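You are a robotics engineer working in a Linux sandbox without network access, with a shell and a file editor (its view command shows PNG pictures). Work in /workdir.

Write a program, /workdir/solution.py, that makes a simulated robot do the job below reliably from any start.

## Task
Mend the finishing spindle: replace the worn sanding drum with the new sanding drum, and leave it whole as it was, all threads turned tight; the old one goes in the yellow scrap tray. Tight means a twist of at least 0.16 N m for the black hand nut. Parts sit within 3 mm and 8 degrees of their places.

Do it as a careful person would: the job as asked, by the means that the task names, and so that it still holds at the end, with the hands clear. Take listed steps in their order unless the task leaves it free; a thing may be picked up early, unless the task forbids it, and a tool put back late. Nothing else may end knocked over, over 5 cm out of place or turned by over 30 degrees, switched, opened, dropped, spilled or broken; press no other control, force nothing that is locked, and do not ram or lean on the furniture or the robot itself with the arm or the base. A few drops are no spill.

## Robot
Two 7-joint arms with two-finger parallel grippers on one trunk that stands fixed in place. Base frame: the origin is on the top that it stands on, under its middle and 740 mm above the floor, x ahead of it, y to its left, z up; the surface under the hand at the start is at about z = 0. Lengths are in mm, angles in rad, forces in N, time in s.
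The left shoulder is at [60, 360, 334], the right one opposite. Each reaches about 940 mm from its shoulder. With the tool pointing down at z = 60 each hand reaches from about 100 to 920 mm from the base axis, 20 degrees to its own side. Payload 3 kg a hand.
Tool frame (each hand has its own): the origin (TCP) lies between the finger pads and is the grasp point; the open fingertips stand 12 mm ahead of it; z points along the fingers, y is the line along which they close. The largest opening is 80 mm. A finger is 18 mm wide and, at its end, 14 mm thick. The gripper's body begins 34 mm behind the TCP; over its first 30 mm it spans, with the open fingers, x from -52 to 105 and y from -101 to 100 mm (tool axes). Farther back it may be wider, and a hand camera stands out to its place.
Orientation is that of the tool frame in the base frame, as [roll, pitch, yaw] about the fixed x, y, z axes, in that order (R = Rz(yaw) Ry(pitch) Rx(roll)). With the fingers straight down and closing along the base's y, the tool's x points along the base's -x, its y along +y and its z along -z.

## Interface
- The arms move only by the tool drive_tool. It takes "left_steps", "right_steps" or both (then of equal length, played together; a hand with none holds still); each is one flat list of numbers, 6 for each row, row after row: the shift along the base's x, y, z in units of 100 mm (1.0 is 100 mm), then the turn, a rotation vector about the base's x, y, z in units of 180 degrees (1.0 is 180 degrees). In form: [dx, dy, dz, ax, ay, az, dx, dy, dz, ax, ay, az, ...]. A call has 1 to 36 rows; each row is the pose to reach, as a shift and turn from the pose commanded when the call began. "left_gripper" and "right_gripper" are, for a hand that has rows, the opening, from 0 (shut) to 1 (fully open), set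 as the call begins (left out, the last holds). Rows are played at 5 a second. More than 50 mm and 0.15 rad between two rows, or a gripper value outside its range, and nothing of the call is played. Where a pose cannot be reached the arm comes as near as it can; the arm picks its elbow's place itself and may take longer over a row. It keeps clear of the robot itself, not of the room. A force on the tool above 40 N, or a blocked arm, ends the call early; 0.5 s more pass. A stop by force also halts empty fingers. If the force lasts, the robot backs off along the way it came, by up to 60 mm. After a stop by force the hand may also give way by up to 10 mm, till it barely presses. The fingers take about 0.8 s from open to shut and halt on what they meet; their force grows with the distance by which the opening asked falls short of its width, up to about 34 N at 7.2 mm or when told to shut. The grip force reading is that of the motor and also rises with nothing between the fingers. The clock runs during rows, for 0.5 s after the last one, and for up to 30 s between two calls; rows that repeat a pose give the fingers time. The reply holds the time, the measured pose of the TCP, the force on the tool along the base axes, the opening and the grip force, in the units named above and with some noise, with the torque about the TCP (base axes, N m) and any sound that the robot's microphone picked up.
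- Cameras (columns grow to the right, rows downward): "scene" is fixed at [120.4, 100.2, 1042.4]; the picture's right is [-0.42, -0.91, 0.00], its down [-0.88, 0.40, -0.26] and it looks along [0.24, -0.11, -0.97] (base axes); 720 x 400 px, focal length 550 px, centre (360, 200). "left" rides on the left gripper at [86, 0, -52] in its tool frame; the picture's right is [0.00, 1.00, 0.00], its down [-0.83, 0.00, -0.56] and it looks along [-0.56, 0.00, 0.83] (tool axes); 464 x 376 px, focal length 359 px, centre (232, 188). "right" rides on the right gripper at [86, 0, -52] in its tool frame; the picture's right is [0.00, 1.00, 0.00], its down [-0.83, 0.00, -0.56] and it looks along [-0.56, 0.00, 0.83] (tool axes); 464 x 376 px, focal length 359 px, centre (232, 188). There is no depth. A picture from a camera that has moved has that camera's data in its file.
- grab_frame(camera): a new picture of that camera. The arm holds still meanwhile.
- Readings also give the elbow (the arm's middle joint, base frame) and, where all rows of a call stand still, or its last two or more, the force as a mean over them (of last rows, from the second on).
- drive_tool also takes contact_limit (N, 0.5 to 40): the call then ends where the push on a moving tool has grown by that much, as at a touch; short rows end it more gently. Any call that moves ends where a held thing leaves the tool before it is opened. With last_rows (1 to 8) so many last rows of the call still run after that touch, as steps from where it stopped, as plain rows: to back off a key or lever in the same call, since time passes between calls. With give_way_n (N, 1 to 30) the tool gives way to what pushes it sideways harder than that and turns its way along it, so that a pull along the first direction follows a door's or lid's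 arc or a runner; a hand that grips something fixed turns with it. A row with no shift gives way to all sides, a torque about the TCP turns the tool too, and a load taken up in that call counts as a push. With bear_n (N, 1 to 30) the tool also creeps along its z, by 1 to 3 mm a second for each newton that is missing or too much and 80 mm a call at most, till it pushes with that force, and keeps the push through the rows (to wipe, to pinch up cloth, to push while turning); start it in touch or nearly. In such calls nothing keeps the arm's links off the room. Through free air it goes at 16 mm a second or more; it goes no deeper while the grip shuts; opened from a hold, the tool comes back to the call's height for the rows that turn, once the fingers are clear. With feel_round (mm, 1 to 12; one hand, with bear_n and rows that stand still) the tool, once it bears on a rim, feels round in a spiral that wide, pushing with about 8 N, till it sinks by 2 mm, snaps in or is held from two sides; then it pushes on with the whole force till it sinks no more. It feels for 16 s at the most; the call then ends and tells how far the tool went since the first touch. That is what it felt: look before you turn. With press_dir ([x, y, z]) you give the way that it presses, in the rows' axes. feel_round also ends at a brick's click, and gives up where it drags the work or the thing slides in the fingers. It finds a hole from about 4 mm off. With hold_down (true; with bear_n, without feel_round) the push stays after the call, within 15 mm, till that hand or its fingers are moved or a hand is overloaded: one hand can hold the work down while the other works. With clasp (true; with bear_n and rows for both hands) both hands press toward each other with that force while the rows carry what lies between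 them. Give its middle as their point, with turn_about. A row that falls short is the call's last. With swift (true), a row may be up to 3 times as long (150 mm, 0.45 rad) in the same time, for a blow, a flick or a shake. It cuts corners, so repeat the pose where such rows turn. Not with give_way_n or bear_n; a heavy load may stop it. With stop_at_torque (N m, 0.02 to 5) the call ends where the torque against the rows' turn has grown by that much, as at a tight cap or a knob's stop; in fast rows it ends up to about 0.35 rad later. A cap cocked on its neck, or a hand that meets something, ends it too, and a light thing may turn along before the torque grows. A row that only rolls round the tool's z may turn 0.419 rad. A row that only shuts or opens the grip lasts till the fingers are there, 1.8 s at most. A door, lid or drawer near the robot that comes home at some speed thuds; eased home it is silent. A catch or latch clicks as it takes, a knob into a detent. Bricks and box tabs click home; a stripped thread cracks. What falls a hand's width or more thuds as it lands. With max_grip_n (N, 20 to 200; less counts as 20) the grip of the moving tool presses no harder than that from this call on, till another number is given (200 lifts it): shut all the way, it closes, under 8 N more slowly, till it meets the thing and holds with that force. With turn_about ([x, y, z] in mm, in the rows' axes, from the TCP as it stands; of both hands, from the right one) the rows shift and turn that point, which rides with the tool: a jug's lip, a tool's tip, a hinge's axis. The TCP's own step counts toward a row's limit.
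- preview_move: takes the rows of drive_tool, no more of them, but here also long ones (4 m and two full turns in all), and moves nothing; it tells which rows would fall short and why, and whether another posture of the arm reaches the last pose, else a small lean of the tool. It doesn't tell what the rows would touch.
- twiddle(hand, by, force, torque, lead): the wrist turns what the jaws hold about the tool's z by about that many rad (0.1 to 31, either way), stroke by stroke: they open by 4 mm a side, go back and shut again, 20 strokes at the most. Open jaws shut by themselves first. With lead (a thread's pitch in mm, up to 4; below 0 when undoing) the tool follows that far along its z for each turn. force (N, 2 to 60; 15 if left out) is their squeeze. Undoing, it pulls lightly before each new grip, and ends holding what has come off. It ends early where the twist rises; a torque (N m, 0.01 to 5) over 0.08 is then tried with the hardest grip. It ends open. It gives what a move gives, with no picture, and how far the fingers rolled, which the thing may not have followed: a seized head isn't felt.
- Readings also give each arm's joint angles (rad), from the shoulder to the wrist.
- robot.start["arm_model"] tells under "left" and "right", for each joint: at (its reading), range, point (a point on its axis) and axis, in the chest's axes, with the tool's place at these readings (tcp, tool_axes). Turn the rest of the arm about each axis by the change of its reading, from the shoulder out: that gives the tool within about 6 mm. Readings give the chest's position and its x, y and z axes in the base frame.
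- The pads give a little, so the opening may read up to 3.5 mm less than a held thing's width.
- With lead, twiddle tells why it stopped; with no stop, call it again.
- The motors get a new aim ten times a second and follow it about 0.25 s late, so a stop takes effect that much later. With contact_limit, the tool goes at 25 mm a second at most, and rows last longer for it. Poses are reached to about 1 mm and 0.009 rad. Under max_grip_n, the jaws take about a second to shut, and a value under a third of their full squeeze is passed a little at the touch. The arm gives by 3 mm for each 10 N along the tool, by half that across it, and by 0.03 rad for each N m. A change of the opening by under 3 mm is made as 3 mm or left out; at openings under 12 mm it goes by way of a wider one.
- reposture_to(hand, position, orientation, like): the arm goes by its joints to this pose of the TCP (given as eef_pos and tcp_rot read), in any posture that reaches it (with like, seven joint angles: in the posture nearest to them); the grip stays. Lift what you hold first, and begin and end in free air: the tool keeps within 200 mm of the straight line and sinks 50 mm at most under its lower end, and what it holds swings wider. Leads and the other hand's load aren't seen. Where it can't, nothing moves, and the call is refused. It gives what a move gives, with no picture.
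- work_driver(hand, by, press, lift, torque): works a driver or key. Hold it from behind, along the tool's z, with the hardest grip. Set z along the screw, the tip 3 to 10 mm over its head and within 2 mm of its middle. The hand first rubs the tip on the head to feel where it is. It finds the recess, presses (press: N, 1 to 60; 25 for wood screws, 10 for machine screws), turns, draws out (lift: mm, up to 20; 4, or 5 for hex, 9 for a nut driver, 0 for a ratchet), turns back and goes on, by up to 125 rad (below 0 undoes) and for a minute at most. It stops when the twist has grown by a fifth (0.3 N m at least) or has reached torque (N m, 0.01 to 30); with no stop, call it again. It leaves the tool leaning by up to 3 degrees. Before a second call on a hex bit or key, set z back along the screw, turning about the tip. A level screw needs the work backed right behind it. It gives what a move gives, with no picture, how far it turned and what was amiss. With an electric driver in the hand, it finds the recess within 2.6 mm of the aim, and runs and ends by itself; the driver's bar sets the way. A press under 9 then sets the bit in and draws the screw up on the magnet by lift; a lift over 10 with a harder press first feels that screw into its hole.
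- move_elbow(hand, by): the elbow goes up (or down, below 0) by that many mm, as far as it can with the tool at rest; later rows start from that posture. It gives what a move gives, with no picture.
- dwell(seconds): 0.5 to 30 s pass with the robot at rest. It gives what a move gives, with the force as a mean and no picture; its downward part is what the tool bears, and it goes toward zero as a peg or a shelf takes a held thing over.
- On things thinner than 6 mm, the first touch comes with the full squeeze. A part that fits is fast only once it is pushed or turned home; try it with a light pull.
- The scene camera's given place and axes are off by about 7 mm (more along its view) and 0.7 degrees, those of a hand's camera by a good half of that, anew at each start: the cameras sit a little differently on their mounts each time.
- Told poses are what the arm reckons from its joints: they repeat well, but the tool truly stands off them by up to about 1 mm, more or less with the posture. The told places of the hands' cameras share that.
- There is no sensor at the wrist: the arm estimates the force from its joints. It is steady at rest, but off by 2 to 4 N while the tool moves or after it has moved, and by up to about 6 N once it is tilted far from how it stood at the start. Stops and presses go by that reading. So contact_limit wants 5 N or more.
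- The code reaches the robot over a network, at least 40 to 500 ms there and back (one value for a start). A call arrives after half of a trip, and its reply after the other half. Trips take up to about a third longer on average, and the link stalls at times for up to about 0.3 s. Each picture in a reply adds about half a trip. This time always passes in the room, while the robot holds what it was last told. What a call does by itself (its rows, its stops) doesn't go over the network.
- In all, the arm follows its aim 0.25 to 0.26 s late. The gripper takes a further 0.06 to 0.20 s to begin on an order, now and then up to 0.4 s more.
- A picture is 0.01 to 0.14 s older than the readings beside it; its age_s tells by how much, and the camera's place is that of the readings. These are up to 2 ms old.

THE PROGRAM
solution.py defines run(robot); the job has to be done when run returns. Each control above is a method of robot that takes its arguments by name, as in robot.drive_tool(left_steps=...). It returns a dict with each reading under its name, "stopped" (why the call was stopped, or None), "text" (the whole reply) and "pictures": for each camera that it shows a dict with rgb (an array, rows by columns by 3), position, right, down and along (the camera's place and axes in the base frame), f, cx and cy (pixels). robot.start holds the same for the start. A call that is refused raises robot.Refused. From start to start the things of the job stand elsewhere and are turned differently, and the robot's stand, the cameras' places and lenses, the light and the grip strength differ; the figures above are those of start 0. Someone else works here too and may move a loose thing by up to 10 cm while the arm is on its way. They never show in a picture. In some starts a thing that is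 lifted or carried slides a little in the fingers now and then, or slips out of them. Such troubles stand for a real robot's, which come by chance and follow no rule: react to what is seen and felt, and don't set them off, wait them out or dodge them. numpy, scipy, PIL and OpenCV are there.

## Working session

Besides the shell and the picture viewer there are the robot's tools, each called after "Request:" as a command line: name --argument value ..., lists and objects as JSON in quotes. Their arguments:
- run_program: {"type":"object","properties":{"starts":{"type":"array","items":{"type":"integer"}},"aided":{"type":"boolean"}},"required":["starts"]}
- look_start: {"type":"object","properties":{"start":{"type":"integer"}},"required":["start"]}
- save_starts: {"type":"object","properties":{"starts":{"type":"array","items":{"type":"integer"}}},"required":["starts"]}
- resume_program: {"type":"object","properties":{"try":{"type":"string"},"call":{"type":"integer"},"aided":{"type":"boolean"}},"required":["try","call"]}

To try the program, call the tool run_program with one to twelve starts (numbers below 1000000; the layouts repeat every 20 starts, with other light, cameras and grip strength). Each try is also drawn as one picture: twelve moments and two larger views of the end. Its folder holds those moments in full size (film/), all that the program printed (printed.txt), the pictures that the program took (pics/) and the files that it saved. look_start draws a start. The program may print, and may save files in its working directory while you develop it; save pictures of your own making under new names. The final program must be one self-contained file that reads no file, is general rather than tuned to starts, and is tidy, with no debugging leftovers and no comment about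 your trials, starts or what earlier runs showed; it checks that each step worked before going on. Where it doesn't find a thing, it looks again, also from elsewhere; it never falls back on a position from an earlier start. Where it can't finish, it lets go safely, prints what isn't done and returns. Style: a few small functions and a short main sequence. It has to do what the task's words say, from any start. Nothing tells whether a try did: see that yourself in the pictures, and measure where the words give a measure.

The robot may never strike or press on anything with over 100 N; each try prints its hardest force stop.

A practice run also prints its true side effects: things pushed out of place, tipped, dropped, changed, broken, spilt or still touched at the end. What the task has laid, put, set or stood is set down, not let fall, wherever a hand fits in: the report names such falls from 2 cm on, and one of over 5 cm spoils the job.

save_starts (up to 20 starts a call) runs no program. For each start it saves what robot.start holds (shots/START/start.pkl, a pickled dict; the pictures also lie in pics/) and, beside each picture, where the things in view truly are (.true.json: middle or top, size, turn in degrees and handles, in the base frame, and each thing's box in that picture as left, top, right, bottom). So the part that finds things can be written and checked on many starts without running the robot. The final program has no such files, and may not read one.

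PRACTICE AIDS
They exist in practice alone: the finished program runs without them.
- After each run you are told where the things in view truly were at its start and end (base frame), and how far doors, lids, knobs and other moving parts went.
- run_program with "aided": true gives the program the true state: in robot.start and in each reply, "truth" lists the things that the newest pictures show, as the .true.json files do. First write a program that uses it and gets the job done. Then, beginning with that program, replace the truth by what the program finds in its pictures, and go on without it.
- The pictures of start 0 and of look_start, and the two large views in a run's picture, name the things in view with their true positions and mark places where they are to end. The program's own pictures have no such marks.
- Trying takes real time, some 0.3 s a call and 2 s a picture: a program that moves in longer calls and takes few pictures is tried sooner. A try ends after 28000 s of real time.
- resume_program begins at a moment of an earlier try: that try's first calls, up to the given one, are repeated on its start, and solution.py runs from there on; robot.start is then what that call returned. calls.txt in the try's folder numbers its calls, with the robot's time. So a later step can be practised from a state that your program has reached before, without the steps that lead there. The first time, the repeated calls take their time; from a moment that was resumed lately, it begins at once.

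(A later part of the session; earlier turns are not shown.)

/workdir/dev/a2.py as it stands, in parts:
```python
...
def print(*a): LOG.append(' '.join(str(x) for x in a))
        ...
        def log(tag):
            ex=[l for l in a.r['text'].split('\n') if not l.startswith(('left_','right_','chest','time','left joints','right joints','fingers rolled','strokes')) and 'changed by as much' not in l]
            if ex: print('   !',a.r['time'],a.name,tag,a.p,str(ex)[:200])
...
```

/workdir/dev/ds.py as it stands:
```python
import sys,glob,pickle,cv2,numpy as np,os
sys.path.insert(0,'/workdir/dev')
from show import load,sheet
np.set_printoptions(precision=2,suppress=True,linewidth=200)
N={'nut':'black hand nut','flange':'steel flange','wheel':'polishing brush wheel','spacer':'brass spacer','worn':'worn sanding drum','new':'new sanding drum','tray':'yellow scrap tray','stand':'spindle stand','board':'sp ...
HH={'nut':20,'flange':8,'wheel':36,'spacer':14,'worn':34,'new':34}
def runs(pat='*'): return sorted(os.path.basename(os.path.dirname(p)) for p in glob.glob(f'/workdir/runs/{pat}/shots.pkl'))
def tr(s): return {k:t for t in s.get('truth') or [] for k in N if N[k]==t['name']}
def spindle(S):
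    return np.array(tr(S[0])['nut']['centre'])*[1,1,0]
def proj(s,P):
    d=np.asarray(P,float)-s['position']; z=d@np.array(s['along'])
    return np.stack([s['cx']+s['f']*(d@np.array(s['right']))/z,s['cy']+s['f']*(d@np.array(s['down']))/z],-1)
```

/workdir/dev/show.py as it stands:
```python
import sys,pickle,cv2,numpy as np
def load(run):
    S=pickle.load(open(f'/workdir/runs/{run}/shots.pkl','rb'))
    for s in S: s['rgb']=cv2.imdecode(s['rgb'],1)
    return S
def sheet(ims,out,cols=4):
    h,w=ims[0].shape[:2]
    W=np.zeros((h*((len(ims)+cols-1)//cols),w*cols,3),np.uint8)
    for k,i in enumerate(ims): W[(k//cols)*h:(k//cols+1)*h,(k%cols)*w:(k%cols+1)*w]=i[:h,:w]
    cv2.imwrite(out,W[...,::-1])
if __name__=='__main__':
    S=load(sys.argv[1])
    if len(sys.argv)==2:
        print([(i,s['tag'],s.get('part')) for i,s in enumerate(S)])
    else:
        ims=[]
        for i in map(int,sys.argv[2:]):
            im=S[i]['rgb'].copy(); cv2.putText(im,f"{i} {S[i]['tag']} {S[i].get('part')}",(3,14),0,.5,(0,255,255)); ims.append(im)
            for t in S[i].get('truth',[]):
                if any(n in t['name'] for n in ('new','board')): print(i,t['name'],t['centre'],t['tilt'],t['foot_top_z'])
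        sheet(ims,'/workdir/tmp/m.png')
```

View /workdir/tmp/m.png

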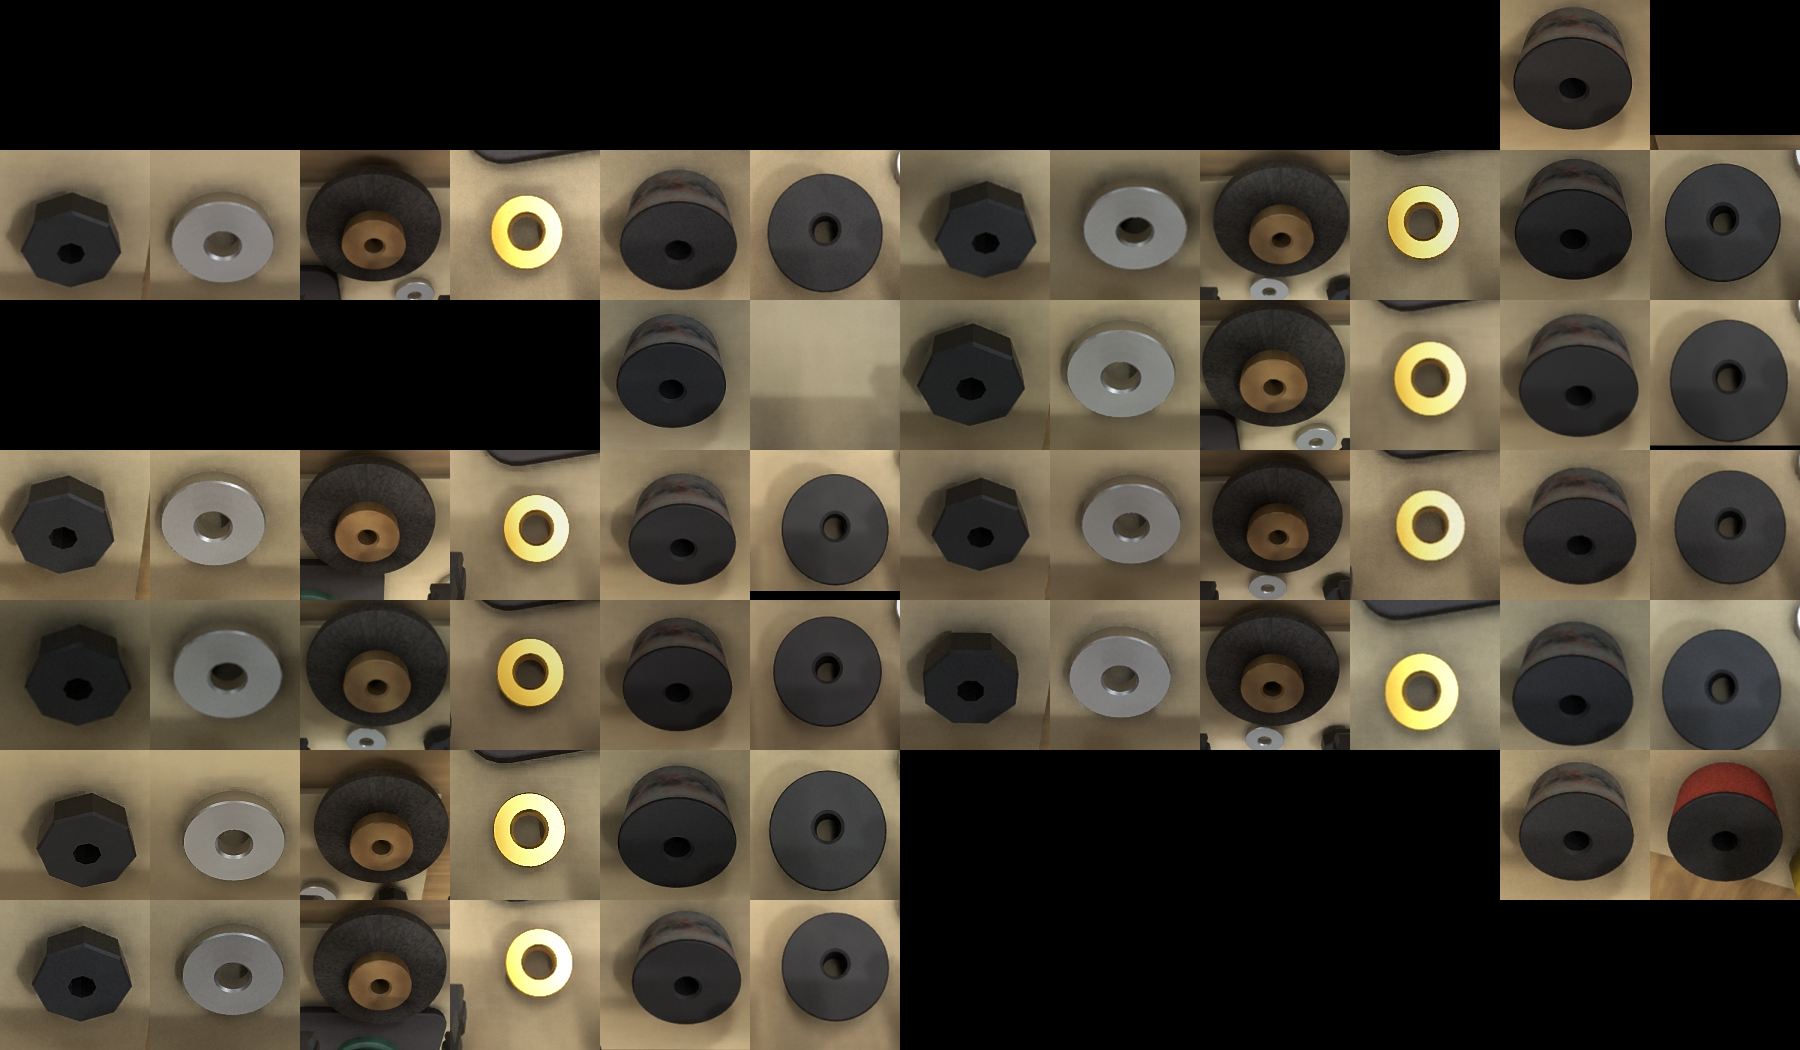

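```bash
cd /workdir; cat > dev/v1.py <<'EOF'
import sys; sys.path.insert(0,'/workdir/dev')
from ds import *
from scipy.spatial.transform import Rotation as Rot
from scipy.optimize import minimize
import itertools
st=pickle.load(open('/workdir/shots/0/start.pkl','rb'))
pic=st['pictures']['left']; R0=Rot.from_euler('xyz',st['left_tcp_rot']).as_matrix()
MP=R0.T@(np.array(pic['position'])-st['left_eef_pos']); MA=np.array([pic[k] for k in('right','down','along')])@R0
def sample(img,uv):
    sh=uv.shape[:-1]; m=uv.reshape(-1,uv.shape[-2],2).astype(np.float32)
    return np.concatenate([cv2.remap(img,m[i:i+30000],None,cv2.INTER_LINEAR,borderValue=(np.nan,)*4) for i in range(0,len(m),30000)]).reshape(*sh,-1)
B=9.5
def fingers(w):
    P=[];D=[]
    for s in(-1,1):
        for t in np.linspace(3.5,8,8): P.append([9,s*(w/2+t),12]); D.append([0,0,1.6])
        for z in np.linspace(-9,9,8): P.append([9,s*(w/2+B),z]); D.append([0,s,0])
    return np.array(P),np.array(D,float)
def calib(s):
    P,D=fingers(s['w']); g=np.log(cv2.GaussianBlur(s['rgb'].astype(np.float32).mean(2),(0,0),1)+10)
    def px(Q,X):
        c=(Q-MP)@MA.T; c=c[None]-X[:,None,:3]
        u=c[...,0]+X[:,None,3]*c[...,1]/57.3; v=c[...,1]-X[:,None,3]*c[...,0]/57.3
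        return np.stack([s['cx']+s['f']*u/c[...,2],s['cy']+s['f']*v/c[...,2]],-1)
    x=np.zeros(4)
    for n,step,e in((12,1,.9),(4,.4,.5),(4,.1,.35)):
        a=np.arange(-n,n+1)*step; r=[0] if step==1 else a[::2]
        X=x+np.array(list(itertools.product(a,a,a,r)))
        c=np.nan_to_num(sample(g,px(P+e*D,X))-sample(g,px(P-e*D,X)))[...,0]
        sc=np.tanh(c*(2 if step==1 else 1)).mean(1); x=X[sc.argmax()]
    return x,sc.max(),px(P,x[None])[0]
if __name__=='__main__':
    print(MP,MA); ims=[]
    for r in runs():
        S=load(r)
        for arm in('left','right'):
            L=[s for s in S if s['arm']==arm and s['tag'] in('survey','survey2','cal','hover','put','on') and s['w']>40]
            o=[calib(s) for s in L]; X=np.array([a[0] for a in o]); m=np.median(X,0); sc=np.array([a[1] for a in o])
            bad=np.abs(X-m)[:,:3].max(1)>.8
            print(r,arm,m,'mad',np.median(np.abs(X-m),0),'bad',bad.sum(),len(L),sc[bad],'good',sc[~bad].min().round(2))
            im=cv2.resize(L[-2]['rgb'][250:],None,fx=2,fy=2)
            for u,v in o[-2][2]: cv2.circle(im,(int(2*u+1),int(2*(v-250)+1)),1,(255,0,0),-1)
            ims.append(im)
    sheet(ims[:8],'/workdir/tmp/m.png',2)
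EOF
time python3 dev/v1.py
```

```text
[ 87.2    0.83 -53.4 ] [[ 0.    1.   -0.  ]
 [-0.83 -0.   -0.56]
 [-0.56  0.    0.83]]
numpy/_core/fromnumeric.py:3860: RuntimeWarning: Mean of empty slice.
  return _methods._mean(a, axis=axis, dtype=dtype,
numpy/_core/_methods.py:144: RuntimeWarning: invalid value encountered in scalar divide
  ret = ret.dtype.type(ret / rcount)
Traceback (most recent call last):
  File "/workdir/dev/v1.py", line 39, in <module>
    bad=np.abs(X-m)[:,:3].max(1)>.8
        ~~~~~~~~~~~^^^^^^
IndexError: too many indices for array: array is 1-dimensional, but 2 were indexed

real	0m0.654s
user	0m0.645s
sys	0m0.087s
```

View /workdir/tmp/m.png

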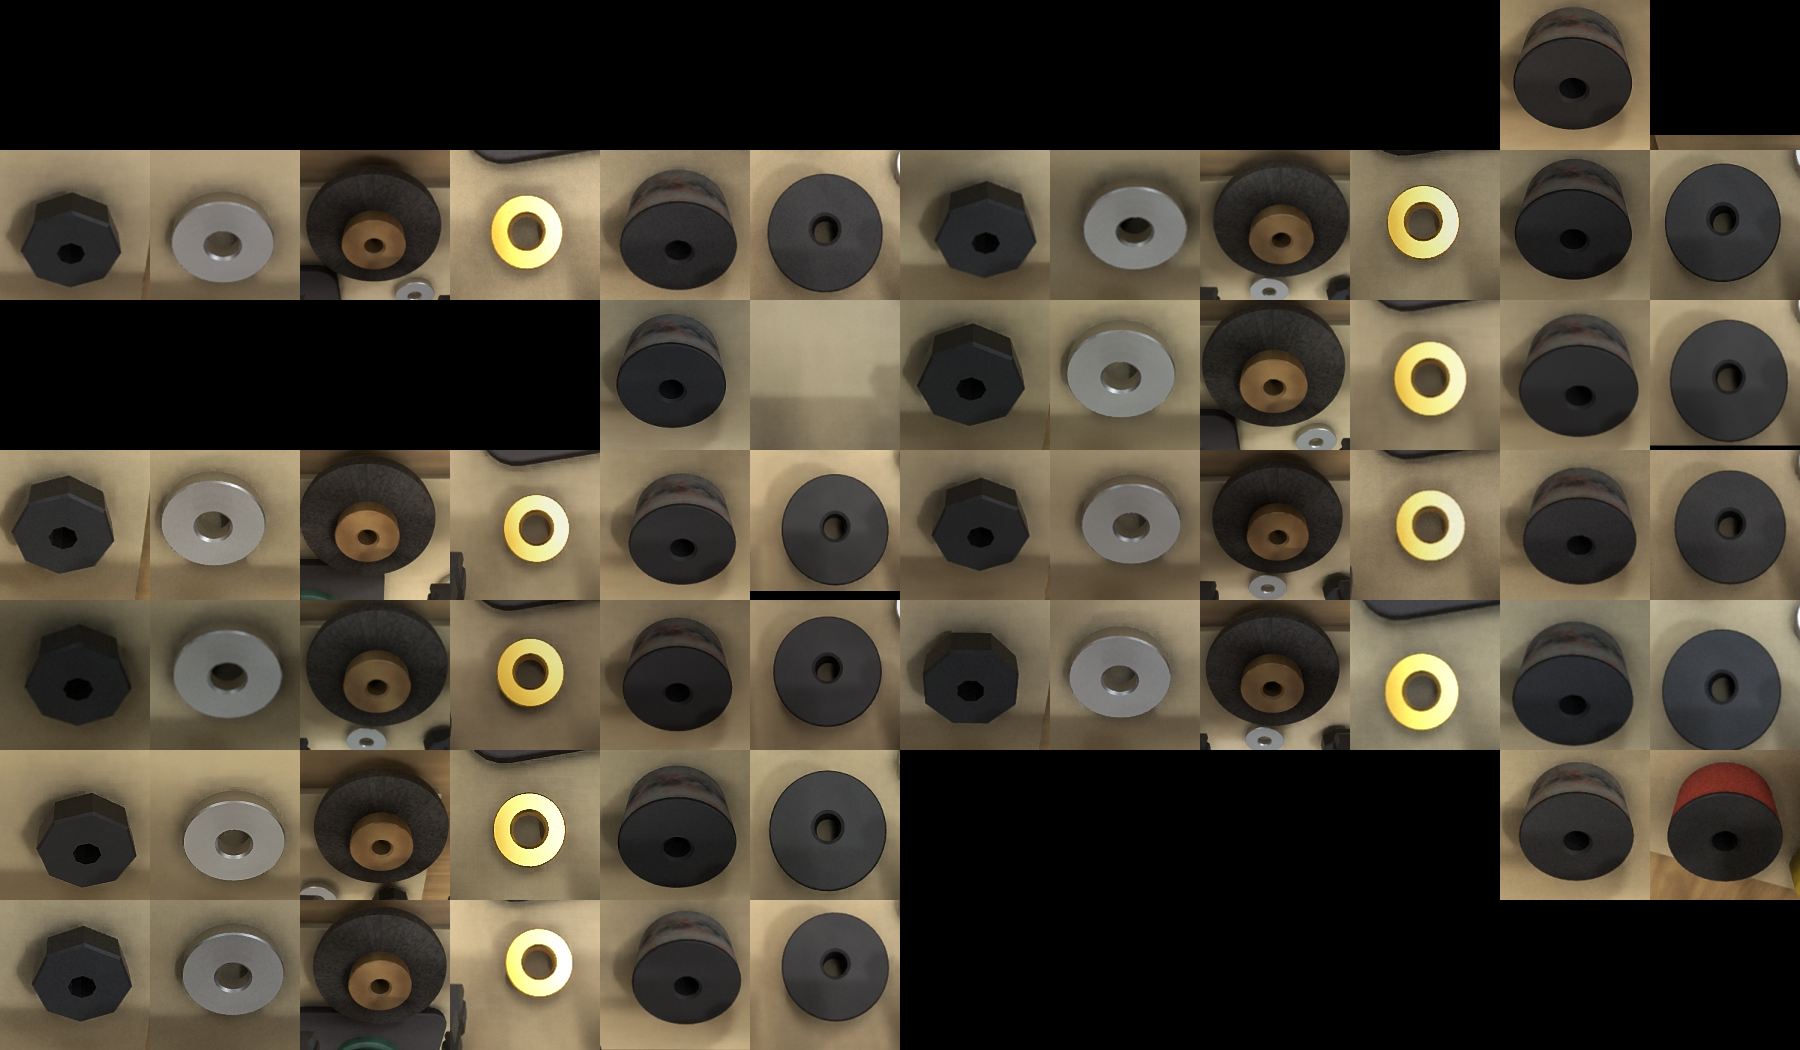

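```bash
cd /workdir; python3 - <<'EOF'
import sys; sys.path.insert(0,'/workdir/dev')
from ds import *
from scipy.spatial.transform import Rotation as Rot
for arm in('left','right'):
    M=[]
    for i in range(20):
        st=pickle.load(open(f'/workdir/shots/{i}/start.pkl','rb')); pic=st['pictures'][arm]; R0=Rot.from_euler('xyz',st[arm+'_tcp_rot']).as_matrix()
        M.append(np.r_[R0.T@(np.array(pic['position'])-st[arm+'_eef_pos']),100*R0.T@np.array(pic['along']),pic['f']])
    print(arm,np.mean(M,0),np.std(M,0))
    S=load('021_start3'); M=np.array([s['R'].T@(np.array(s['position'])-s['p']) for s in S if s['arm']==arm]); print(M.mean(0),M.std(0)); print(M[::4].T)
EOF
```

```text
left [ 87.33   0.65 -53.22 -56.25   0.01  82.68 358.9 ] [0.31 0.18 0.25 0.1  0.1  0.07 0.  ]
[ 87.3    0.77 -53.28] [0.19 0.17 0.16]
[[ 87.09  87.26  87.11  87.49  87.17  87.28  87.3   87.25  87.54  87.06]
 [  0.95   0.82   0.89   0.95   0.78   0.72   0.87   0.67   0.79   0.68]
 [-53.27 -53.2  -53.31 -53.4  -53.36 -53.31 -53.2  -53.16 -53.5  -53.21]]
right [ 85.19   0.58 -52.38 -56.23   0.01  82.7  358.9 ] [0.47 0.16 0.59 0.07 0.09 0.05 0.  ]
[ 85.29   0.61 -52.56] [0.18 0.17 0.18]
[[ 85.36  85.26  85.51  85.3   85.1   85.3   85.06  85.4   85.09  85.2 ]
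 [  1.05   0.81   0.75   0.72   0.66   0.42   0.4    0.65   0.87   0.55]
 [-52.73 -52.7  -52.93 -52.51 -52.53 -52.57 -52.65 -52.37 -52.67 -52.4 ]]
```

```bash
cd /workdir; sed -i 's/^            o=\[calib/            if not L: continue\n            o=[calib/; s/^def sample/MP=np.array([86.,0,-52])\ndef sample/' dev/v1.py; time python3 dev/v1.py
```

```text
[ 86.   0. -52.] [[ 0.    1.   -0.  ]
 [-0.83 -0.   -0.56]
 [-0.56  0.    0.83]]Traceback (most recent call last):
  File "/workdir/dev/v1.py", line 42, in <module>
    print(r,arm,m,'mad',np.median(np.abs(X-m),0),'bad',bad.sum(),len(L),sc[bad],'good',sc[~bad].min().round(2))
                                                                                       ~~~~~~~~~~~~^^
    return umr_minimum(a, axis, None, out, keepdims, initial, where)
ValueError: zero-size array to reduction operation minimum which has no identity

real	0m1.088s
user	0m1.128s
sys	0m0.158s
```

View /workdir/tmp/m.png

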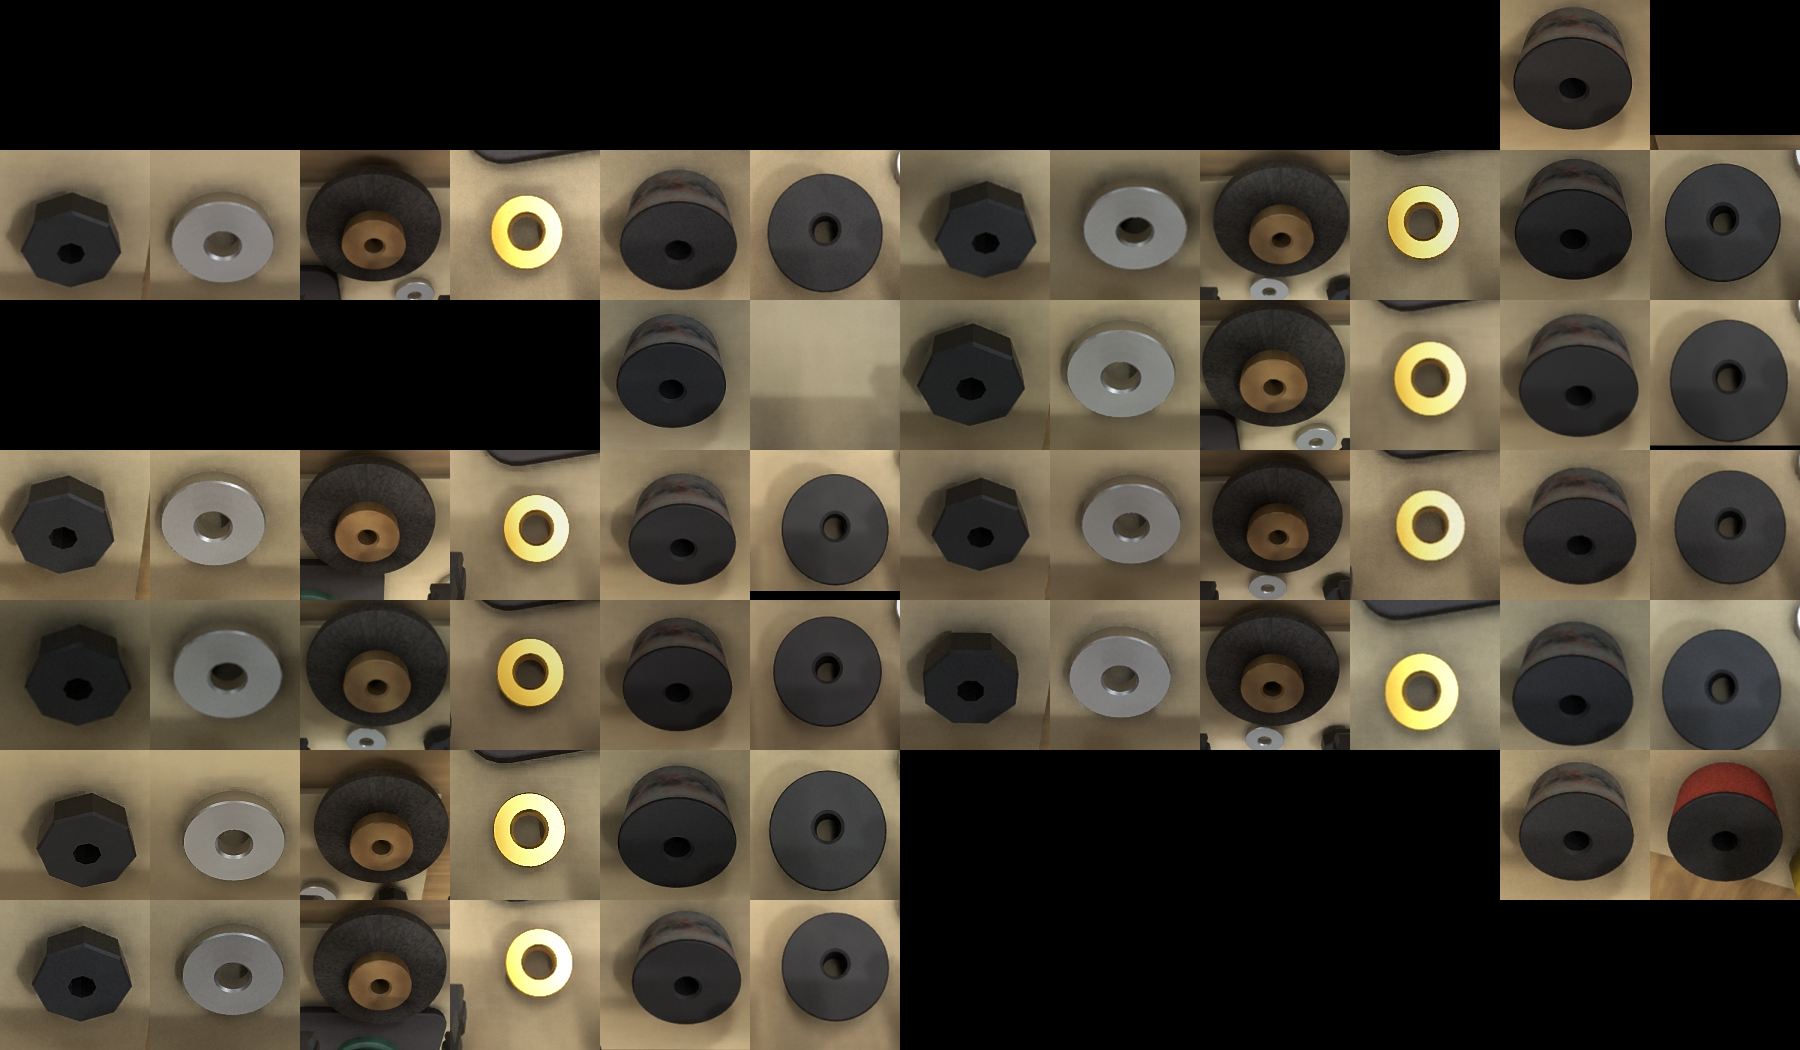

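```bash
cd /workdir; python3 - <<'EOF'
import sys; sys.path.insert(0,'/workdir/dev')
from v1 import *
S=load('021_start3'); ims=[]
for s in [s for s in S if s['arm']=='right' and s['tag'] in('survey','cal','hover','put')][:9]:
    x,sc,uv=calib(s); print(s['tag'],s['w'],x,sc.round(2))
    im=cv2.resize(s['rgb'][250:],None,fx=2,fy=2)
    for u,v in uv: cv2.circle(im,(int(2*u+1),int(2*(v-250)+1)),1,(255,0,0),-1)
    ims.append(im)
sheet(ims[3:7],'/workdir/tmp/m.png',2)
EOF
```

```text
survey 79.9 [-1.6  0.8 -4.8 -0.2] 0.47
cal 79.9 [-3.5  1.8 -6.2 -2. ] 0.39
cal 79.9 [-1.1  0.5 -4.1  0.2] 0.61
cal 79.9 [-1.4  0.5 -4.3  0. ] 0.5
hover 58.1 [-2.   0.7 -5.2 -0.8] 0.52
put 58.5 [-1.2  0.5 -4.8  0.2] 0.53
hover 58.5 [-1.4  0.4 -4.6  0. ] 0.53
put 60.5 [-1.4  0.4 -4.7  0. ] 0.53
hover 60.5 [-1.2  0.5 -4.8  0.2] 0.59
```

View /workdir/tmp/m.png

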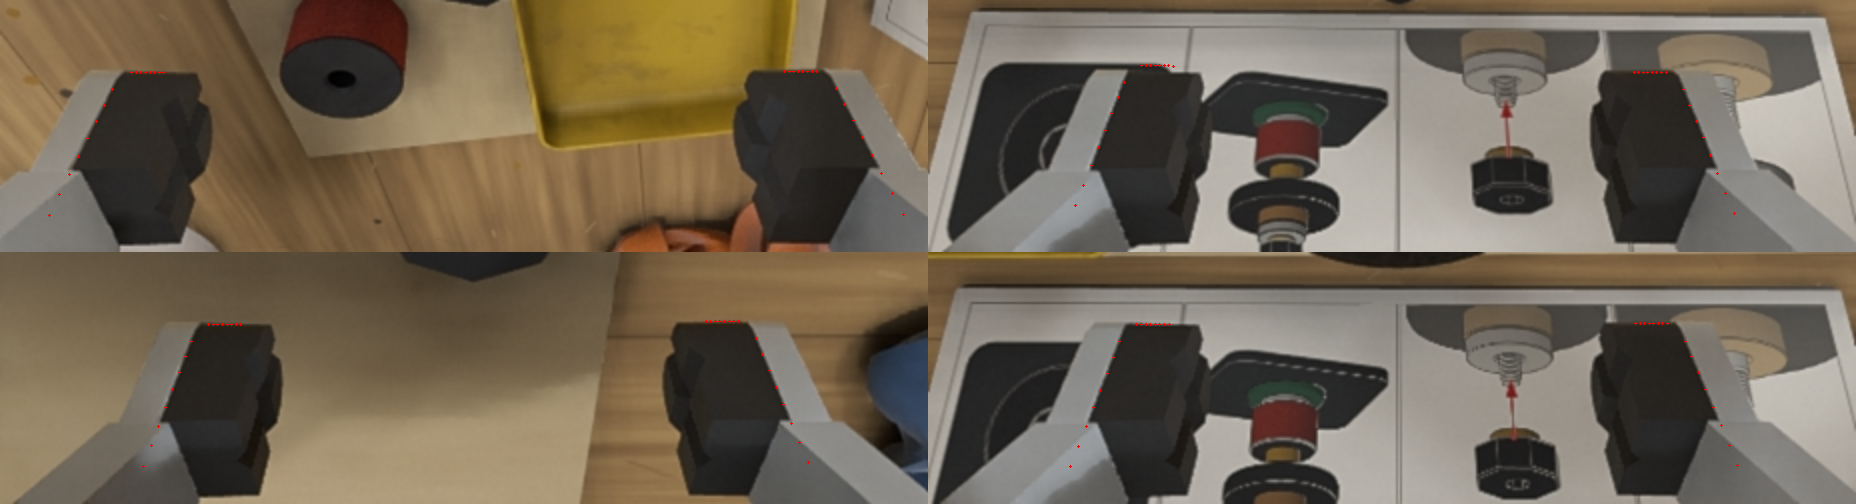

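```bash
cd /workdir; cat > dev/col.py <<'EOF'
import sys; sys.path.insert(0,'/workdir/dev')
from ds import *
from collections import defaultdict
def feat(c):
    c=np.log(c.astype(float)+4); return np.stack([c.mean(-1),c[...,0]-c[...,1],c[...,1]-c[...,2]],-1)
def smp(s,P):
    uv=proj(s,P); u,v=uv.T.round().astype(int); h,w=s['rgb'].shape[:2]
    ok=(u>3)&(u<w-3)&(v>3)&(v<270)&((P-s['position'])@np.array(s['along'])>0); return feat(s['b'][v[ok],u[ok]]),ok
def ring(c,r,z,n=24):
    t=np.arange(n)*2*np.pi/n; return np.c_[c[0]+r*np.cos(t),c[1]+r*np.sin(t),np.full(n,z)]
D=defaultdict(list)
for r in runs('0[12][14]*'):
    S=load(r); Sp=spindle(S)
    for arm in('left','right'):
        L=[s for s in S if s['arm']==arm and s['tag'] in('survey','survey2','cal','hover','put','on')]
        for s in L: s['b']=cv2.GaussianBlur(s['rgb'],(0,0),1.2)
        g=np.array([[x,y,12] for x in range(-130,131,10) for y in range(-250,251,10) if abs(x)>85 or y>100])+Sp
        ref=np.median(smp(L[0],g)[0],0); D['ref'].append(ref[None])
        for s in L:
            f=smp(s,g)[0]
            if len(f)<20: continue
            D['boardmed'].append(np.median(f,0)[None]-ref); D['board'].append(f-ref)
            T=tr(s)
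            for k,rad in(('nut',12),('flange',14),('spacer',10.7),('wheel',14),('worn',18),('new',18)):
                if k in T and T[k]['centre'][2]<35 and T[k]['tilt']<3 and np.linalg.norm(np.array(T[k]['centre'])-s['position'])<260:
                    c=T[k]['centre']; f,ok=smp(s,ring(c,rad,c[2]+HH[k]/2))
                    if ok.all(): D[k].append(np.median(f,0)[None]-ref)
                    if k=='wheel' and ok.all(): D['bristle'].append(np.median(smp(s,ring(c,38,c[2]+8))[0],0)[None]-ref)
                    if k=='new' and s['R'][2,2]<-.95:
                        d=(s['position']-np.array(c))*[1,1,0]; f,ok=smp(s,(c+27*d/np.linalg.norm(d))[None]); D['red'].append(f-ref)
            if s['tag'][:6]=='survey':
                if 'tray' in T: D['tray'].append(smp(s,ring(T['tray']['centre'],35,16))[0]-ref)
                D['wood'].append(smp(s,np.array([[-170,y,0] for y in range(-250,251,10)])+Sp)[0]-ref)
                D['plate'].append(smp(s,np.array([[x,y,20] for x in (-55,55) for y in (-62,62)])+Sp)[0]-ref)
for k,v in D.items():
    v=np.concatenate(v); print(f'{k:9}{len(v):6}',*[np.nanpercentile(v[:,i],[1,10,50,90,99]) for i in range(3)])
EOF
python3 dev/col.py 2>&1 | tail -20
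```

```text
ref          22 [4.93 4.94 5.04 5.15 5.21] [0.06 0.07 0.11 0.12 0.12] [0.18 0.2  0.24 0.26 0.29]
boardmed    345 [-1.51 -0.47 -0.09  0.02  0.11] [-0.01 -0.01  0.    0.02  0.04] [-0.02 -0.01  0.    0.02  0.05]
board     75996 [-1.75 -1.07 -0.08  0.08  0.19] [-0.11 -0.02  0.    0.07  0.18] [-0.25 -0.12  0.    0.07  1.21]
red          20 [-1.38 -1.18 -1.06 -0.98 -0.97] [0.72 0.73 0.77 0.81 0.84] [-0.06 -0.04 -0.01  0.02  0.05]
flange       40 [-0.3  -0.26  0.13  0.47  0.51] [-0.13 -0.12 -0.1  -0.09 -0.08] [-0.27 -0.26 -0.23 -0.2  -0.2 ]
spacer       40 [-0.81 -0.67 -0.39 -0.07  0.05] [0.01 0.06 0.12 0.16 0.24] [0.03 0.24 0.68 0.78 0.9 ]
worn          9 [-1.49 -1.46 -1.33 -1.28 -1.23] [-0.1  -0.09 -0.08 -0.07 -0.07] [-0.26 -0.25 -0.24 -0.23 -0.22]
new          12 [-1.72 -1.66 -1.5  -1.26 -1.23] [-0.08 -0.08 -0.07 -0.06 -0.05] [-0.24 -0.23 -0.22 -0.2  -0.18]
tray        430 [-0.77 -0.61 -0.45 -0.27 -0.15] [0.06 0.07 0.09 0.11 0.13] [0.49 0.58 0.66 0.79 0.88]
wood        411 [-1.29 -0.47 -0.32 -0.22 -0.15] [-0.1   0.08  0.09  0.11  0.13] [-0.24  0.07  0.1   0.12  0.13]
plate        60 [-1.19 -1.1  -0.92 -0.76 -0.57] [-0.09 -0.07 -0.05 -0.03 -0.01] [-0.25 -0.24 -0.23 -0.19 -0.13]
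nut          20 [-1.52 -1.43 -1.31 -1.17 -1.14] [-0.12 -0.11 -0.1  -0.09 -0.07] [-0.25 -0.25 -0.24 -0.24 -0.21]
wheel        21 [-0.85 -0.74 -0.66 -0.6  -0.55] [0.15 0.16 0.17 0.18 0.18] [0.15 0.16 0.18 0.2  0.2 ]
bristle      21 [-1.46 -1.45 -1.32 -1.18 -1.11] [-0.03 -0.03 -0.02 -0.01 -0.  ] [-0.17 -0.16 -0.14 -0.13 -0.11]
```

```bash
cd /workdir; cat > dev/vis.py <<'EOF'
import itertools
from collections import namedtuple

import cv2
import numpy as np
from scipy.spatial.transform import Rotation

UP = np.array([0.0, 0.0, 1.0])
BOARD_Z, PLATE_Z, TIP_Z = 12, 20, 142
Shape = namedtuple("Shape", "tiers bore corners")
SHAPES = {
    "nut": Shape([(19, 0, 20, "dark")], 4.9, 8),
    "flange": Shape([(20, 0, 8, "steel")], 7.3, 0),
    "wheel": Shape([(47.5, 0, 26, "dark"), (21, 26, 36, "wood")], 7.3, 0),
    "spacer": Shape([(14, 0, 14, "gold")], 7.3, 0),
    "worn": Shape([(27.3, 0, 34, "dark")], 7.3, 0),
    "new": Shape([(27.3, 0, 34, "dark")], 7.3, 0),
    "tip": Shape([(4.5, -1, 0, "steel")], 0, 0),
}
COLOURS = {
    "dark": lambda light, red, yellow: (light < -0.5) & (yellow < -0.06) & (red < 0.15),
    "steel": lambda light, red, yellow: (light > -0.6) & (yellow < -0.1),
    "gold": lambda light, red, yellow: (yellow > 0.25) | (light > 0.25) & (yellow > -0.13),
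    "wood": lambda light, red, yellow: (red > 0.06) & (yellow > 0.04) & (red < 0.4),
    "red": lambda light, red, yellow: red > 0.4,
}


def grid(*axes):
    return np.stack(np.meshgrid(*axes, indexing="ij"), -1).reshape(-1, len(axes))


def span(reach, step):
    return np.arange(-reach, reach + step / 2, step)


def spokes(count, turn=0.0):
    angle = turn + np.arange(count) * 2 * np.pi / count
    return np.c_[np.cos(angle), np.sin(angle), np.zeros(count)]


class View:
    def __init__(self, picture, place, axes, tint=0.0):
        self.place, self.axes = place, axes
        self.f, self.centre = picture["f"], np.array([picture["cx"], picture["cy"]]) - 0.5
        r, g, b = cv2.split(np.log(cv2.GaussianBlur(np.float32(picture["rgb"]), (0, 0), 0.9) + 6))
        self.image = np.float32(np.dstack([(r + g + b) / 3, r - g, g - b]) - tint)

    def pixels(self, points):
        seen = (points - self.place) @ self.axes.T
        return self.centre + self.f * seen[..., :2] / np.maximum(seen[..., 2:], 1)

    def colours(self, points):
        where = np.float32(self.pixels(points)).reshape(-1, points.shape[-2], 2)
        parts = [cv2.remap(self.image, where[i:i + 30000], None, cv2.INTER_LINEAR, borderValue=(np.nan,) * 3)
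                 for i in range(0, len(where), 30000)]
        return np.concatenate(parts).reshape(points.shape)

    def share(self, points, colour):
        return COLOURS[colour](*np.moveaxis(self.colours(points), -1, 0)).mean(-1)

    def contrast(self, points, across):
        step = self.colours(points + across) - self.colours(points - across)
        return np.nan_to_num(np.linalg.norm(step * [1, 1.5, 1.5], axis=-1))


def finger_edges(opening):
    points, outward = [], []
    for side in (-1, 1):
        for t in np.linspace(0, 1, 8):
            points += [[9, side * (opening / 2 + 3.5 + 4.5 * t), 12], [9, side * (opening / 2 + PADW), 10.5 * t - 0.5]]
            outward += [[0, 0, 1.5], [0, side, 0]]
    return np.array(points) + PADO, np.array(outward)
PADW=9.5; PADO=np.zeros(3)

def fit_camera(view, opening):
    """view in tool frame"""
    points, outward = finger_edges(opening)
    pivot = points.mean(0)
    around = np.cross(view.axes[2], points - pivot)
    best = np.zeros(4)
    for reach, step, roll, gap in ((12, 1, 0, 0.9), (1.6, 0.4, 1.6, 0.5), (0.4, 0.1, 0.4, 0.35)):
        tries = best + grid(*[span(reach, step)] * 3, span(roll, 2 * step))
        moved = points - tries[:, None, :3] - np.radians(tries[:, 3:, None]) * around
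        rise = np.nan_to_num(view.colours(moved + gap * outward) - view.colours(moved - gap * outward))
        score = np.tanh(2 * gap * rise[..., 0]).mean(1)
        best = tries[score.argmax()]
    turn = Rotation.from_rotvec(np.radians(best[3]) * view.axes[2])
    quality = (rise[score.argmax(), :, 0] > 0.15).mean()
    return pivot + turn.apply(view.place + best[:3] - pivot), turn.apply(view.axes), quality


def rim(shape, radius, turn):
    out = spokes(32, turn + np.pi / 32)
    if not shape.corners:
        return radius * out, out
    normal = spokes(shape.corners, turn + np.pi / shape.corners).repeat(32 // shape.corners, 0)
    return radius * np.cos(np.pi / shape.corners) * out / (out * normal).sum(1, keepdims=True), normal


def silhouette(view, feet, ring, out, low, high):
    points = feet[:, None] + ring
    wall_in_view = ((view.place - points) * out).sum(-1, keepdims=True) > 0
    return points + np.where(wall_in_view, low, high) * UP


def likeness(view, shape, feet, slack):
    score, inner = 1.0, shape.bore
    for radius, low, high, colour in shape.tiers[::-1]:
        face = np.vstack([spokes(12, t) * (inner + t * (radius - inner)) for t in (0.35, 0.7)])
        score, inner = score * view.share(feet[:, None] + face + high * UP, colour), radius + 12
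    radius, low, high, _ = shape.tiers[0]
    out = spokes(24)
    edge = silhouette(view, feet, out * radius * (0.95 if shape.corners else 1), out, low, high)
    return score * np.tanh(5 * view.contrast(edge, slack * out)).mean(1)


def sharpness(view, shape, feet, turn, gap):
    score = 0.0
    for radius, low, high, _ in shape.tiers:
        ring, out = rim(shape, radius, turn)
        for edge in (feet[:, None] + ring + high * UP, silhouette(view, feet, ring, out, low, high)):
            score += np.sqrt(view.contrast(edge, gap * out) + 0.05).mean(1)
    if shape.bore:
        ring, out = rim(shape, shape.bore, turn)
        score += np.sqrt(view.contrast(feet[:, None] + ring + high * UP, gap * out) + 0.05).mean(1)
    return score


def refine(view, shape, foot, reach=4):
    turns = np.radians(np.arange(0, 360 / shape.corners, 5)) if shape.corners else [0.0]
    pixel = np.linalg.norm(foot + shape.tiers[-1][2] * UP - view.place) / view.f
    for reach, step in ((reach, 0.5), (0.6, 0.1)):
        feet = foot + grid(span(reach, step), span(reach, step), [0])
        scores = np.array([sharpness(view, shape, feet, turn, 1.5 * pixel) for turn in turns])
        i, j = np.unravel_index(scores.argmax(), scores.shape)
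        foot, turns = feet[j], [turns[i]]
    return foot
EOF
cat > dev/ev.py <<'EOF'
import sys; sys.path.insert(0,'/workdir/dev')
from ds import *
import vis
from vis import *
from collections import defaultdict
MP=np.array([86.,0,-52]); MA=np.array([[0,1,0],[-.827,0,-.5623],[-.5623,0,.827]])
def cal(S,arm,ws=None):
    L=[s for s in S if s['arm']==arm and s['tag'] in('survey','survey2','cal','hover','put','on') and s['w']>40]
    if ws: L=[s for s in L if ws[0]<s['w']<ws[1]]
    else: L=[s for s in L if 57<s['w']<59.3] or [s for s in L if 73<s['w']<76.5]
    m=dict(L[0]); m['rgb']=np.max([s['rgb'] for s in L if abs(s['w']-L[0]['w'])<.25][:3],0)
    return fit_camera(View(m,MP,MA),L[0]['w'])
def tint(S,arm,c,Sp):
    s=[s for s in S if s['arm']==arm and s['tag'] in('survey','cal')][0]
    g=np.array([[x,y,12] for x in range(-130,131,10) for y in range(-250,251,10) if abs(x)>85 or y>100])+Sp
    return np.nanmedian(mk(s,c,0).colours(g[None])[0],0)
def mk(s,c,t):
    v=View(s,s['p']+s['R']@c[0],c[1]@s['R'].T,t)
    tool=View(s,c[0],c[1]); (u0,v0),(u1,v1)=tool.pixels(np.array([[9,-s['w']/2+2.5,13.5],[9,s['w']/2-2.5,13.5]])).astype(int)
    v.image[v0:,:max(u0,0)]=v.image[v1:,u1:]=np.nan
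    return v
RUNS=[r for r in runs() if r[:3]!='013']
_c={}
def get(r):
    if r not in _c: _c[r]=load(r)
    return _c[r]
if __name__=='__main__':
    for r in RUNS:
        S=get(r)
        for arm,a,b in(('right',(79,81),(57,59.3)),('left',(79,81),(46,49))):
            x,y=cal(S,arm,a),cal(S,arm,b); print(r,arm,x[0],y[0]-x[0],MA@(y[0]-x[0]),x[2],y[2])
EOF
python3 dev/ev.py
```

```text
012_start0 right [ 87.51   3.38 -44.49] [-0.01  0.22  0.09] [ 0.22 -0.04  0.08] 0.9375 0.84375Traceback (most recent call last):
  File "/workdir/dev/ev.py", line 31, in <module>
    x,y=cal(S,arm,a),cal(S,arm,b); print(r,arm,x[0],y[0]-x[0],MA@(y[0]-x[0]),x[2],y[2])
        ~~~^^^^^^^^^
  File "/workdir/dev/ev.py", line 11, in cal
    m=dict(L[0]); m['rgb']=np.max([s['rgb'] for s in L if abs(s['w']-L[0]['w'])<.25][:3],0)
           ~^^^
IndexError: list index out of range
```

```bash
cd /workdir; sed -i "s/^RUNS=.*/RUNS=[r for r in runs() if r[:3]>'013']/" dev/ev.py; python3 dev/ev.py
```

```text
014_start1 right [ 89.6   1.6 -48.4] [ 0.   -0.22  0.1 ] [-0.22 -0.06  0.08] 1.0 1.0
014_start1 left [ 87.5   -0.63 -47.6 ] [ 0.2   0.32 -0.2 ] [ 0.32 -0.06 -0.28] 1.0 0.90625
014_start14 right [ 86.61  -2.48 -49.99] [-0.1 -0.1  0.1] [-0.1   0.03  0.14] 1.0 1.0
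014_start14 left [ 83.92   1.99 -49.39] [ 0.1  0.  -0.3] [ 0.    0.09 -0.3 ] 1.0 0.78125
014_start15 right [ 92.51  -4.99 -58.09] [-0.23 -1.17 -1.19] [-1.17  0.86 -0.85] 1.0 0.96875
014_start15 left [ 88.9   2.8 -57. ] [-0.1  0.   0.1] [0.   0.03 0.14] 1.0 0.9375
021_start10 right [ 80.79   1.8  -45.5 ] [-0.1  0.1  0.2] [ 0.1  -0.03  0.22] 0.9375 1.0
021_start10 left [ 84.8   -1.09 -46.9 ] [-0.1   0.31  0.  ] [0.31 0.08 0.06] 1.0 0.9375
021_start2 right [ 83.88   5.4  -49.81] [0.1 0.  0.1] [ 0.   -0.14  0.03] 0.90625 1.0
021_start2 left [ 95.2  -3.2 -56.1] [-0.08  0.34  0.21] [ 0.34 -0.05  0.22] 1.0 0.875
021_start3 right [ 88.2  -1.3 -55.8] [ 0.28 -0.61 -0.71] [-0.61  0.17 -0.75] 1.0 0.96875
021_start3 left [ 88.79  -2.02 -51.71] [ 0.3  0.1 -0.3] [ 0.1  -0.08 -0.42] 1.0 1.0
021_start4 right [ 81.7   0.1 -46.1] [ 0.19 -0.91 -0.81] [-0.91  0.29 -0.77] 1.0 0.9375
021_start4 left [ 89.8   -0.49 -55.9 ] [ 0.3   0.21 -0.3 ] [ 0.21 -0.08 -0.42] 1.0 0.625
021_start5 right [ 86.81   2.59 -52.29] [ 0.33 -1.02 -1.08] [-1.02  0.33 -1.08] 1.0 1.0
021_start5 left [ 86.91   1.53 -43.29] [ 0.4  0.2 -0.4] [ 0.2  -0.11 -0.56] 0.96875 1.0
021_start6 right [ 90.3  -3.2 -49. ] [ 0.3  0.  -0.2] [ 0.   -0.14 -0.33] 1.0 1.0
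021_start6 left [ 85.9  -0.6 -46.7] [ 0.  -0.1  0. ] [-0.1  0.   0. ] 1.0 0.84375
021_start7 right [ 91.5   2.5 -52.5] [0.09 0.12 0.09] [ 0.12 -0.13  0.03] 1.0 0.8125
021_start7 left [ 86.4    0.29 -51.  ] [-0.1   0.01 -0.  ] [0.01 0.08 0.06] 1.0 0.90625
021_start8 right [ 85.59  -2.4  -52.3 ] [-0.  -0.1 -0. ] [-0.1  0.   0. ] 1.0 1.0
021_start8 left [ 88.58  -5.4  -58.01] [ 0.32  0.2  -0.39] [ 0.2  -0.04 -0.5 ] 1.0 1.0
```

```bash
cd /workdir; python3 - <<'EOF'
import sys; sys.path.insert(0,'/workdir/dev')
from ev import *
for r,arm in(('021_start5','right'),('021_start8','left')):
    S=get(r); ref=cal(S,arm,(79,81))[0]
    for s in S:
        if s['arm']==arm and s['tag'] in('survey','survey2','cal','hover','put','on'):
            x=fit_camera(View(s,MP,MA),s['w']); print(s['tag'],s['part'],s['w'],MA@(x[0]-ref),round(x[2],2),end=' | ')
    print('\n')
EOF
```

```text
survey None 79.9 [-0.61  0.37 -0.58] 1.0 | survey2 None 79.9 [0. 0. 0.] 1.0 | cal None 79.9 [ 0.21 -0.1   0.17] 0.81 | cal None 79.9 [0. 0. 0.] 1.0 | cal None 79.9 [0.   0.03 0.14] 1.0 | hover nut 58.1 [-1.02  0.33 -1.08] 1.0 | put nut 57.8 [-0.   -0.16 -0.47] 1.0 | hover flange 60.8 [-0.   -0.14 -0.33] 1.0 | put flange 60.5 [-0.   -0.14 -0.33] 1.0 | hover wheel 60.5 [-0.   -0.14 -0.33] 1.0 | put wheel 62.4 [-0.   -0.11 -0.2 ] 1.0 | hover wheel 62.4 [ 1.53  0.82 -1.21] 0.81 | on wheel 62.4 [-0.   -0.03 -0.14] 1.0 | hover flange 59.4 [-0.   -0.11 -0.2 ] 1.0 | on flange 60.5 [-0.   -0.11 -0.2 ] 1.0 | hover nut 57.5 [-0.   -0.14 -0.33] 1.0 | on nut 57.8 [0. 0. 0.] 1.0 | 

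cal None 79.9 [0. 0. 0.] 1.0 | cal None 79.9 [ 0.1 -0.  -0. ] 1.0 | cal None 79.9 [ 0.2   0.09 -0.17] 1.0 | cal None 79.9 [ 0.3   0.09 -0.17] 1.0 | hover spacer 48.1 [ 0.5  -0.22 -0.47] 0.66 | put spacer 47.7 [ 0.2  -0.07 -0.64] 1.0 | hover worn 74.7 [ 0.2   0.07 -0.3 ] 1.0 | put worn 74.5 [ 0.2   0.07 -0.3 ] 1.0 | hover worn 74.5 [ 0.2   0.09 -0.17] 1.0 | put worn 75.4 [ 0.1 -0.  -0. ] 1.0 | hover new 75.4 [ 0.1  -0.03 -0.14] 0.97 | put new 75.2 [ 0.2   0.09 -0.17] 1.0 | hover new 75.2 [ 0.3   0.09 -0.17] 1.0 | on new 75.2 [ 0.2   0.07 -0.3 ] 1.0 | hover spacer 48.2 [ 0.2  -0.02 -0.36] 1.0 | on spacer 48.4 [ 0.5  -0.16 -0.2 ] 0.72 | 
```

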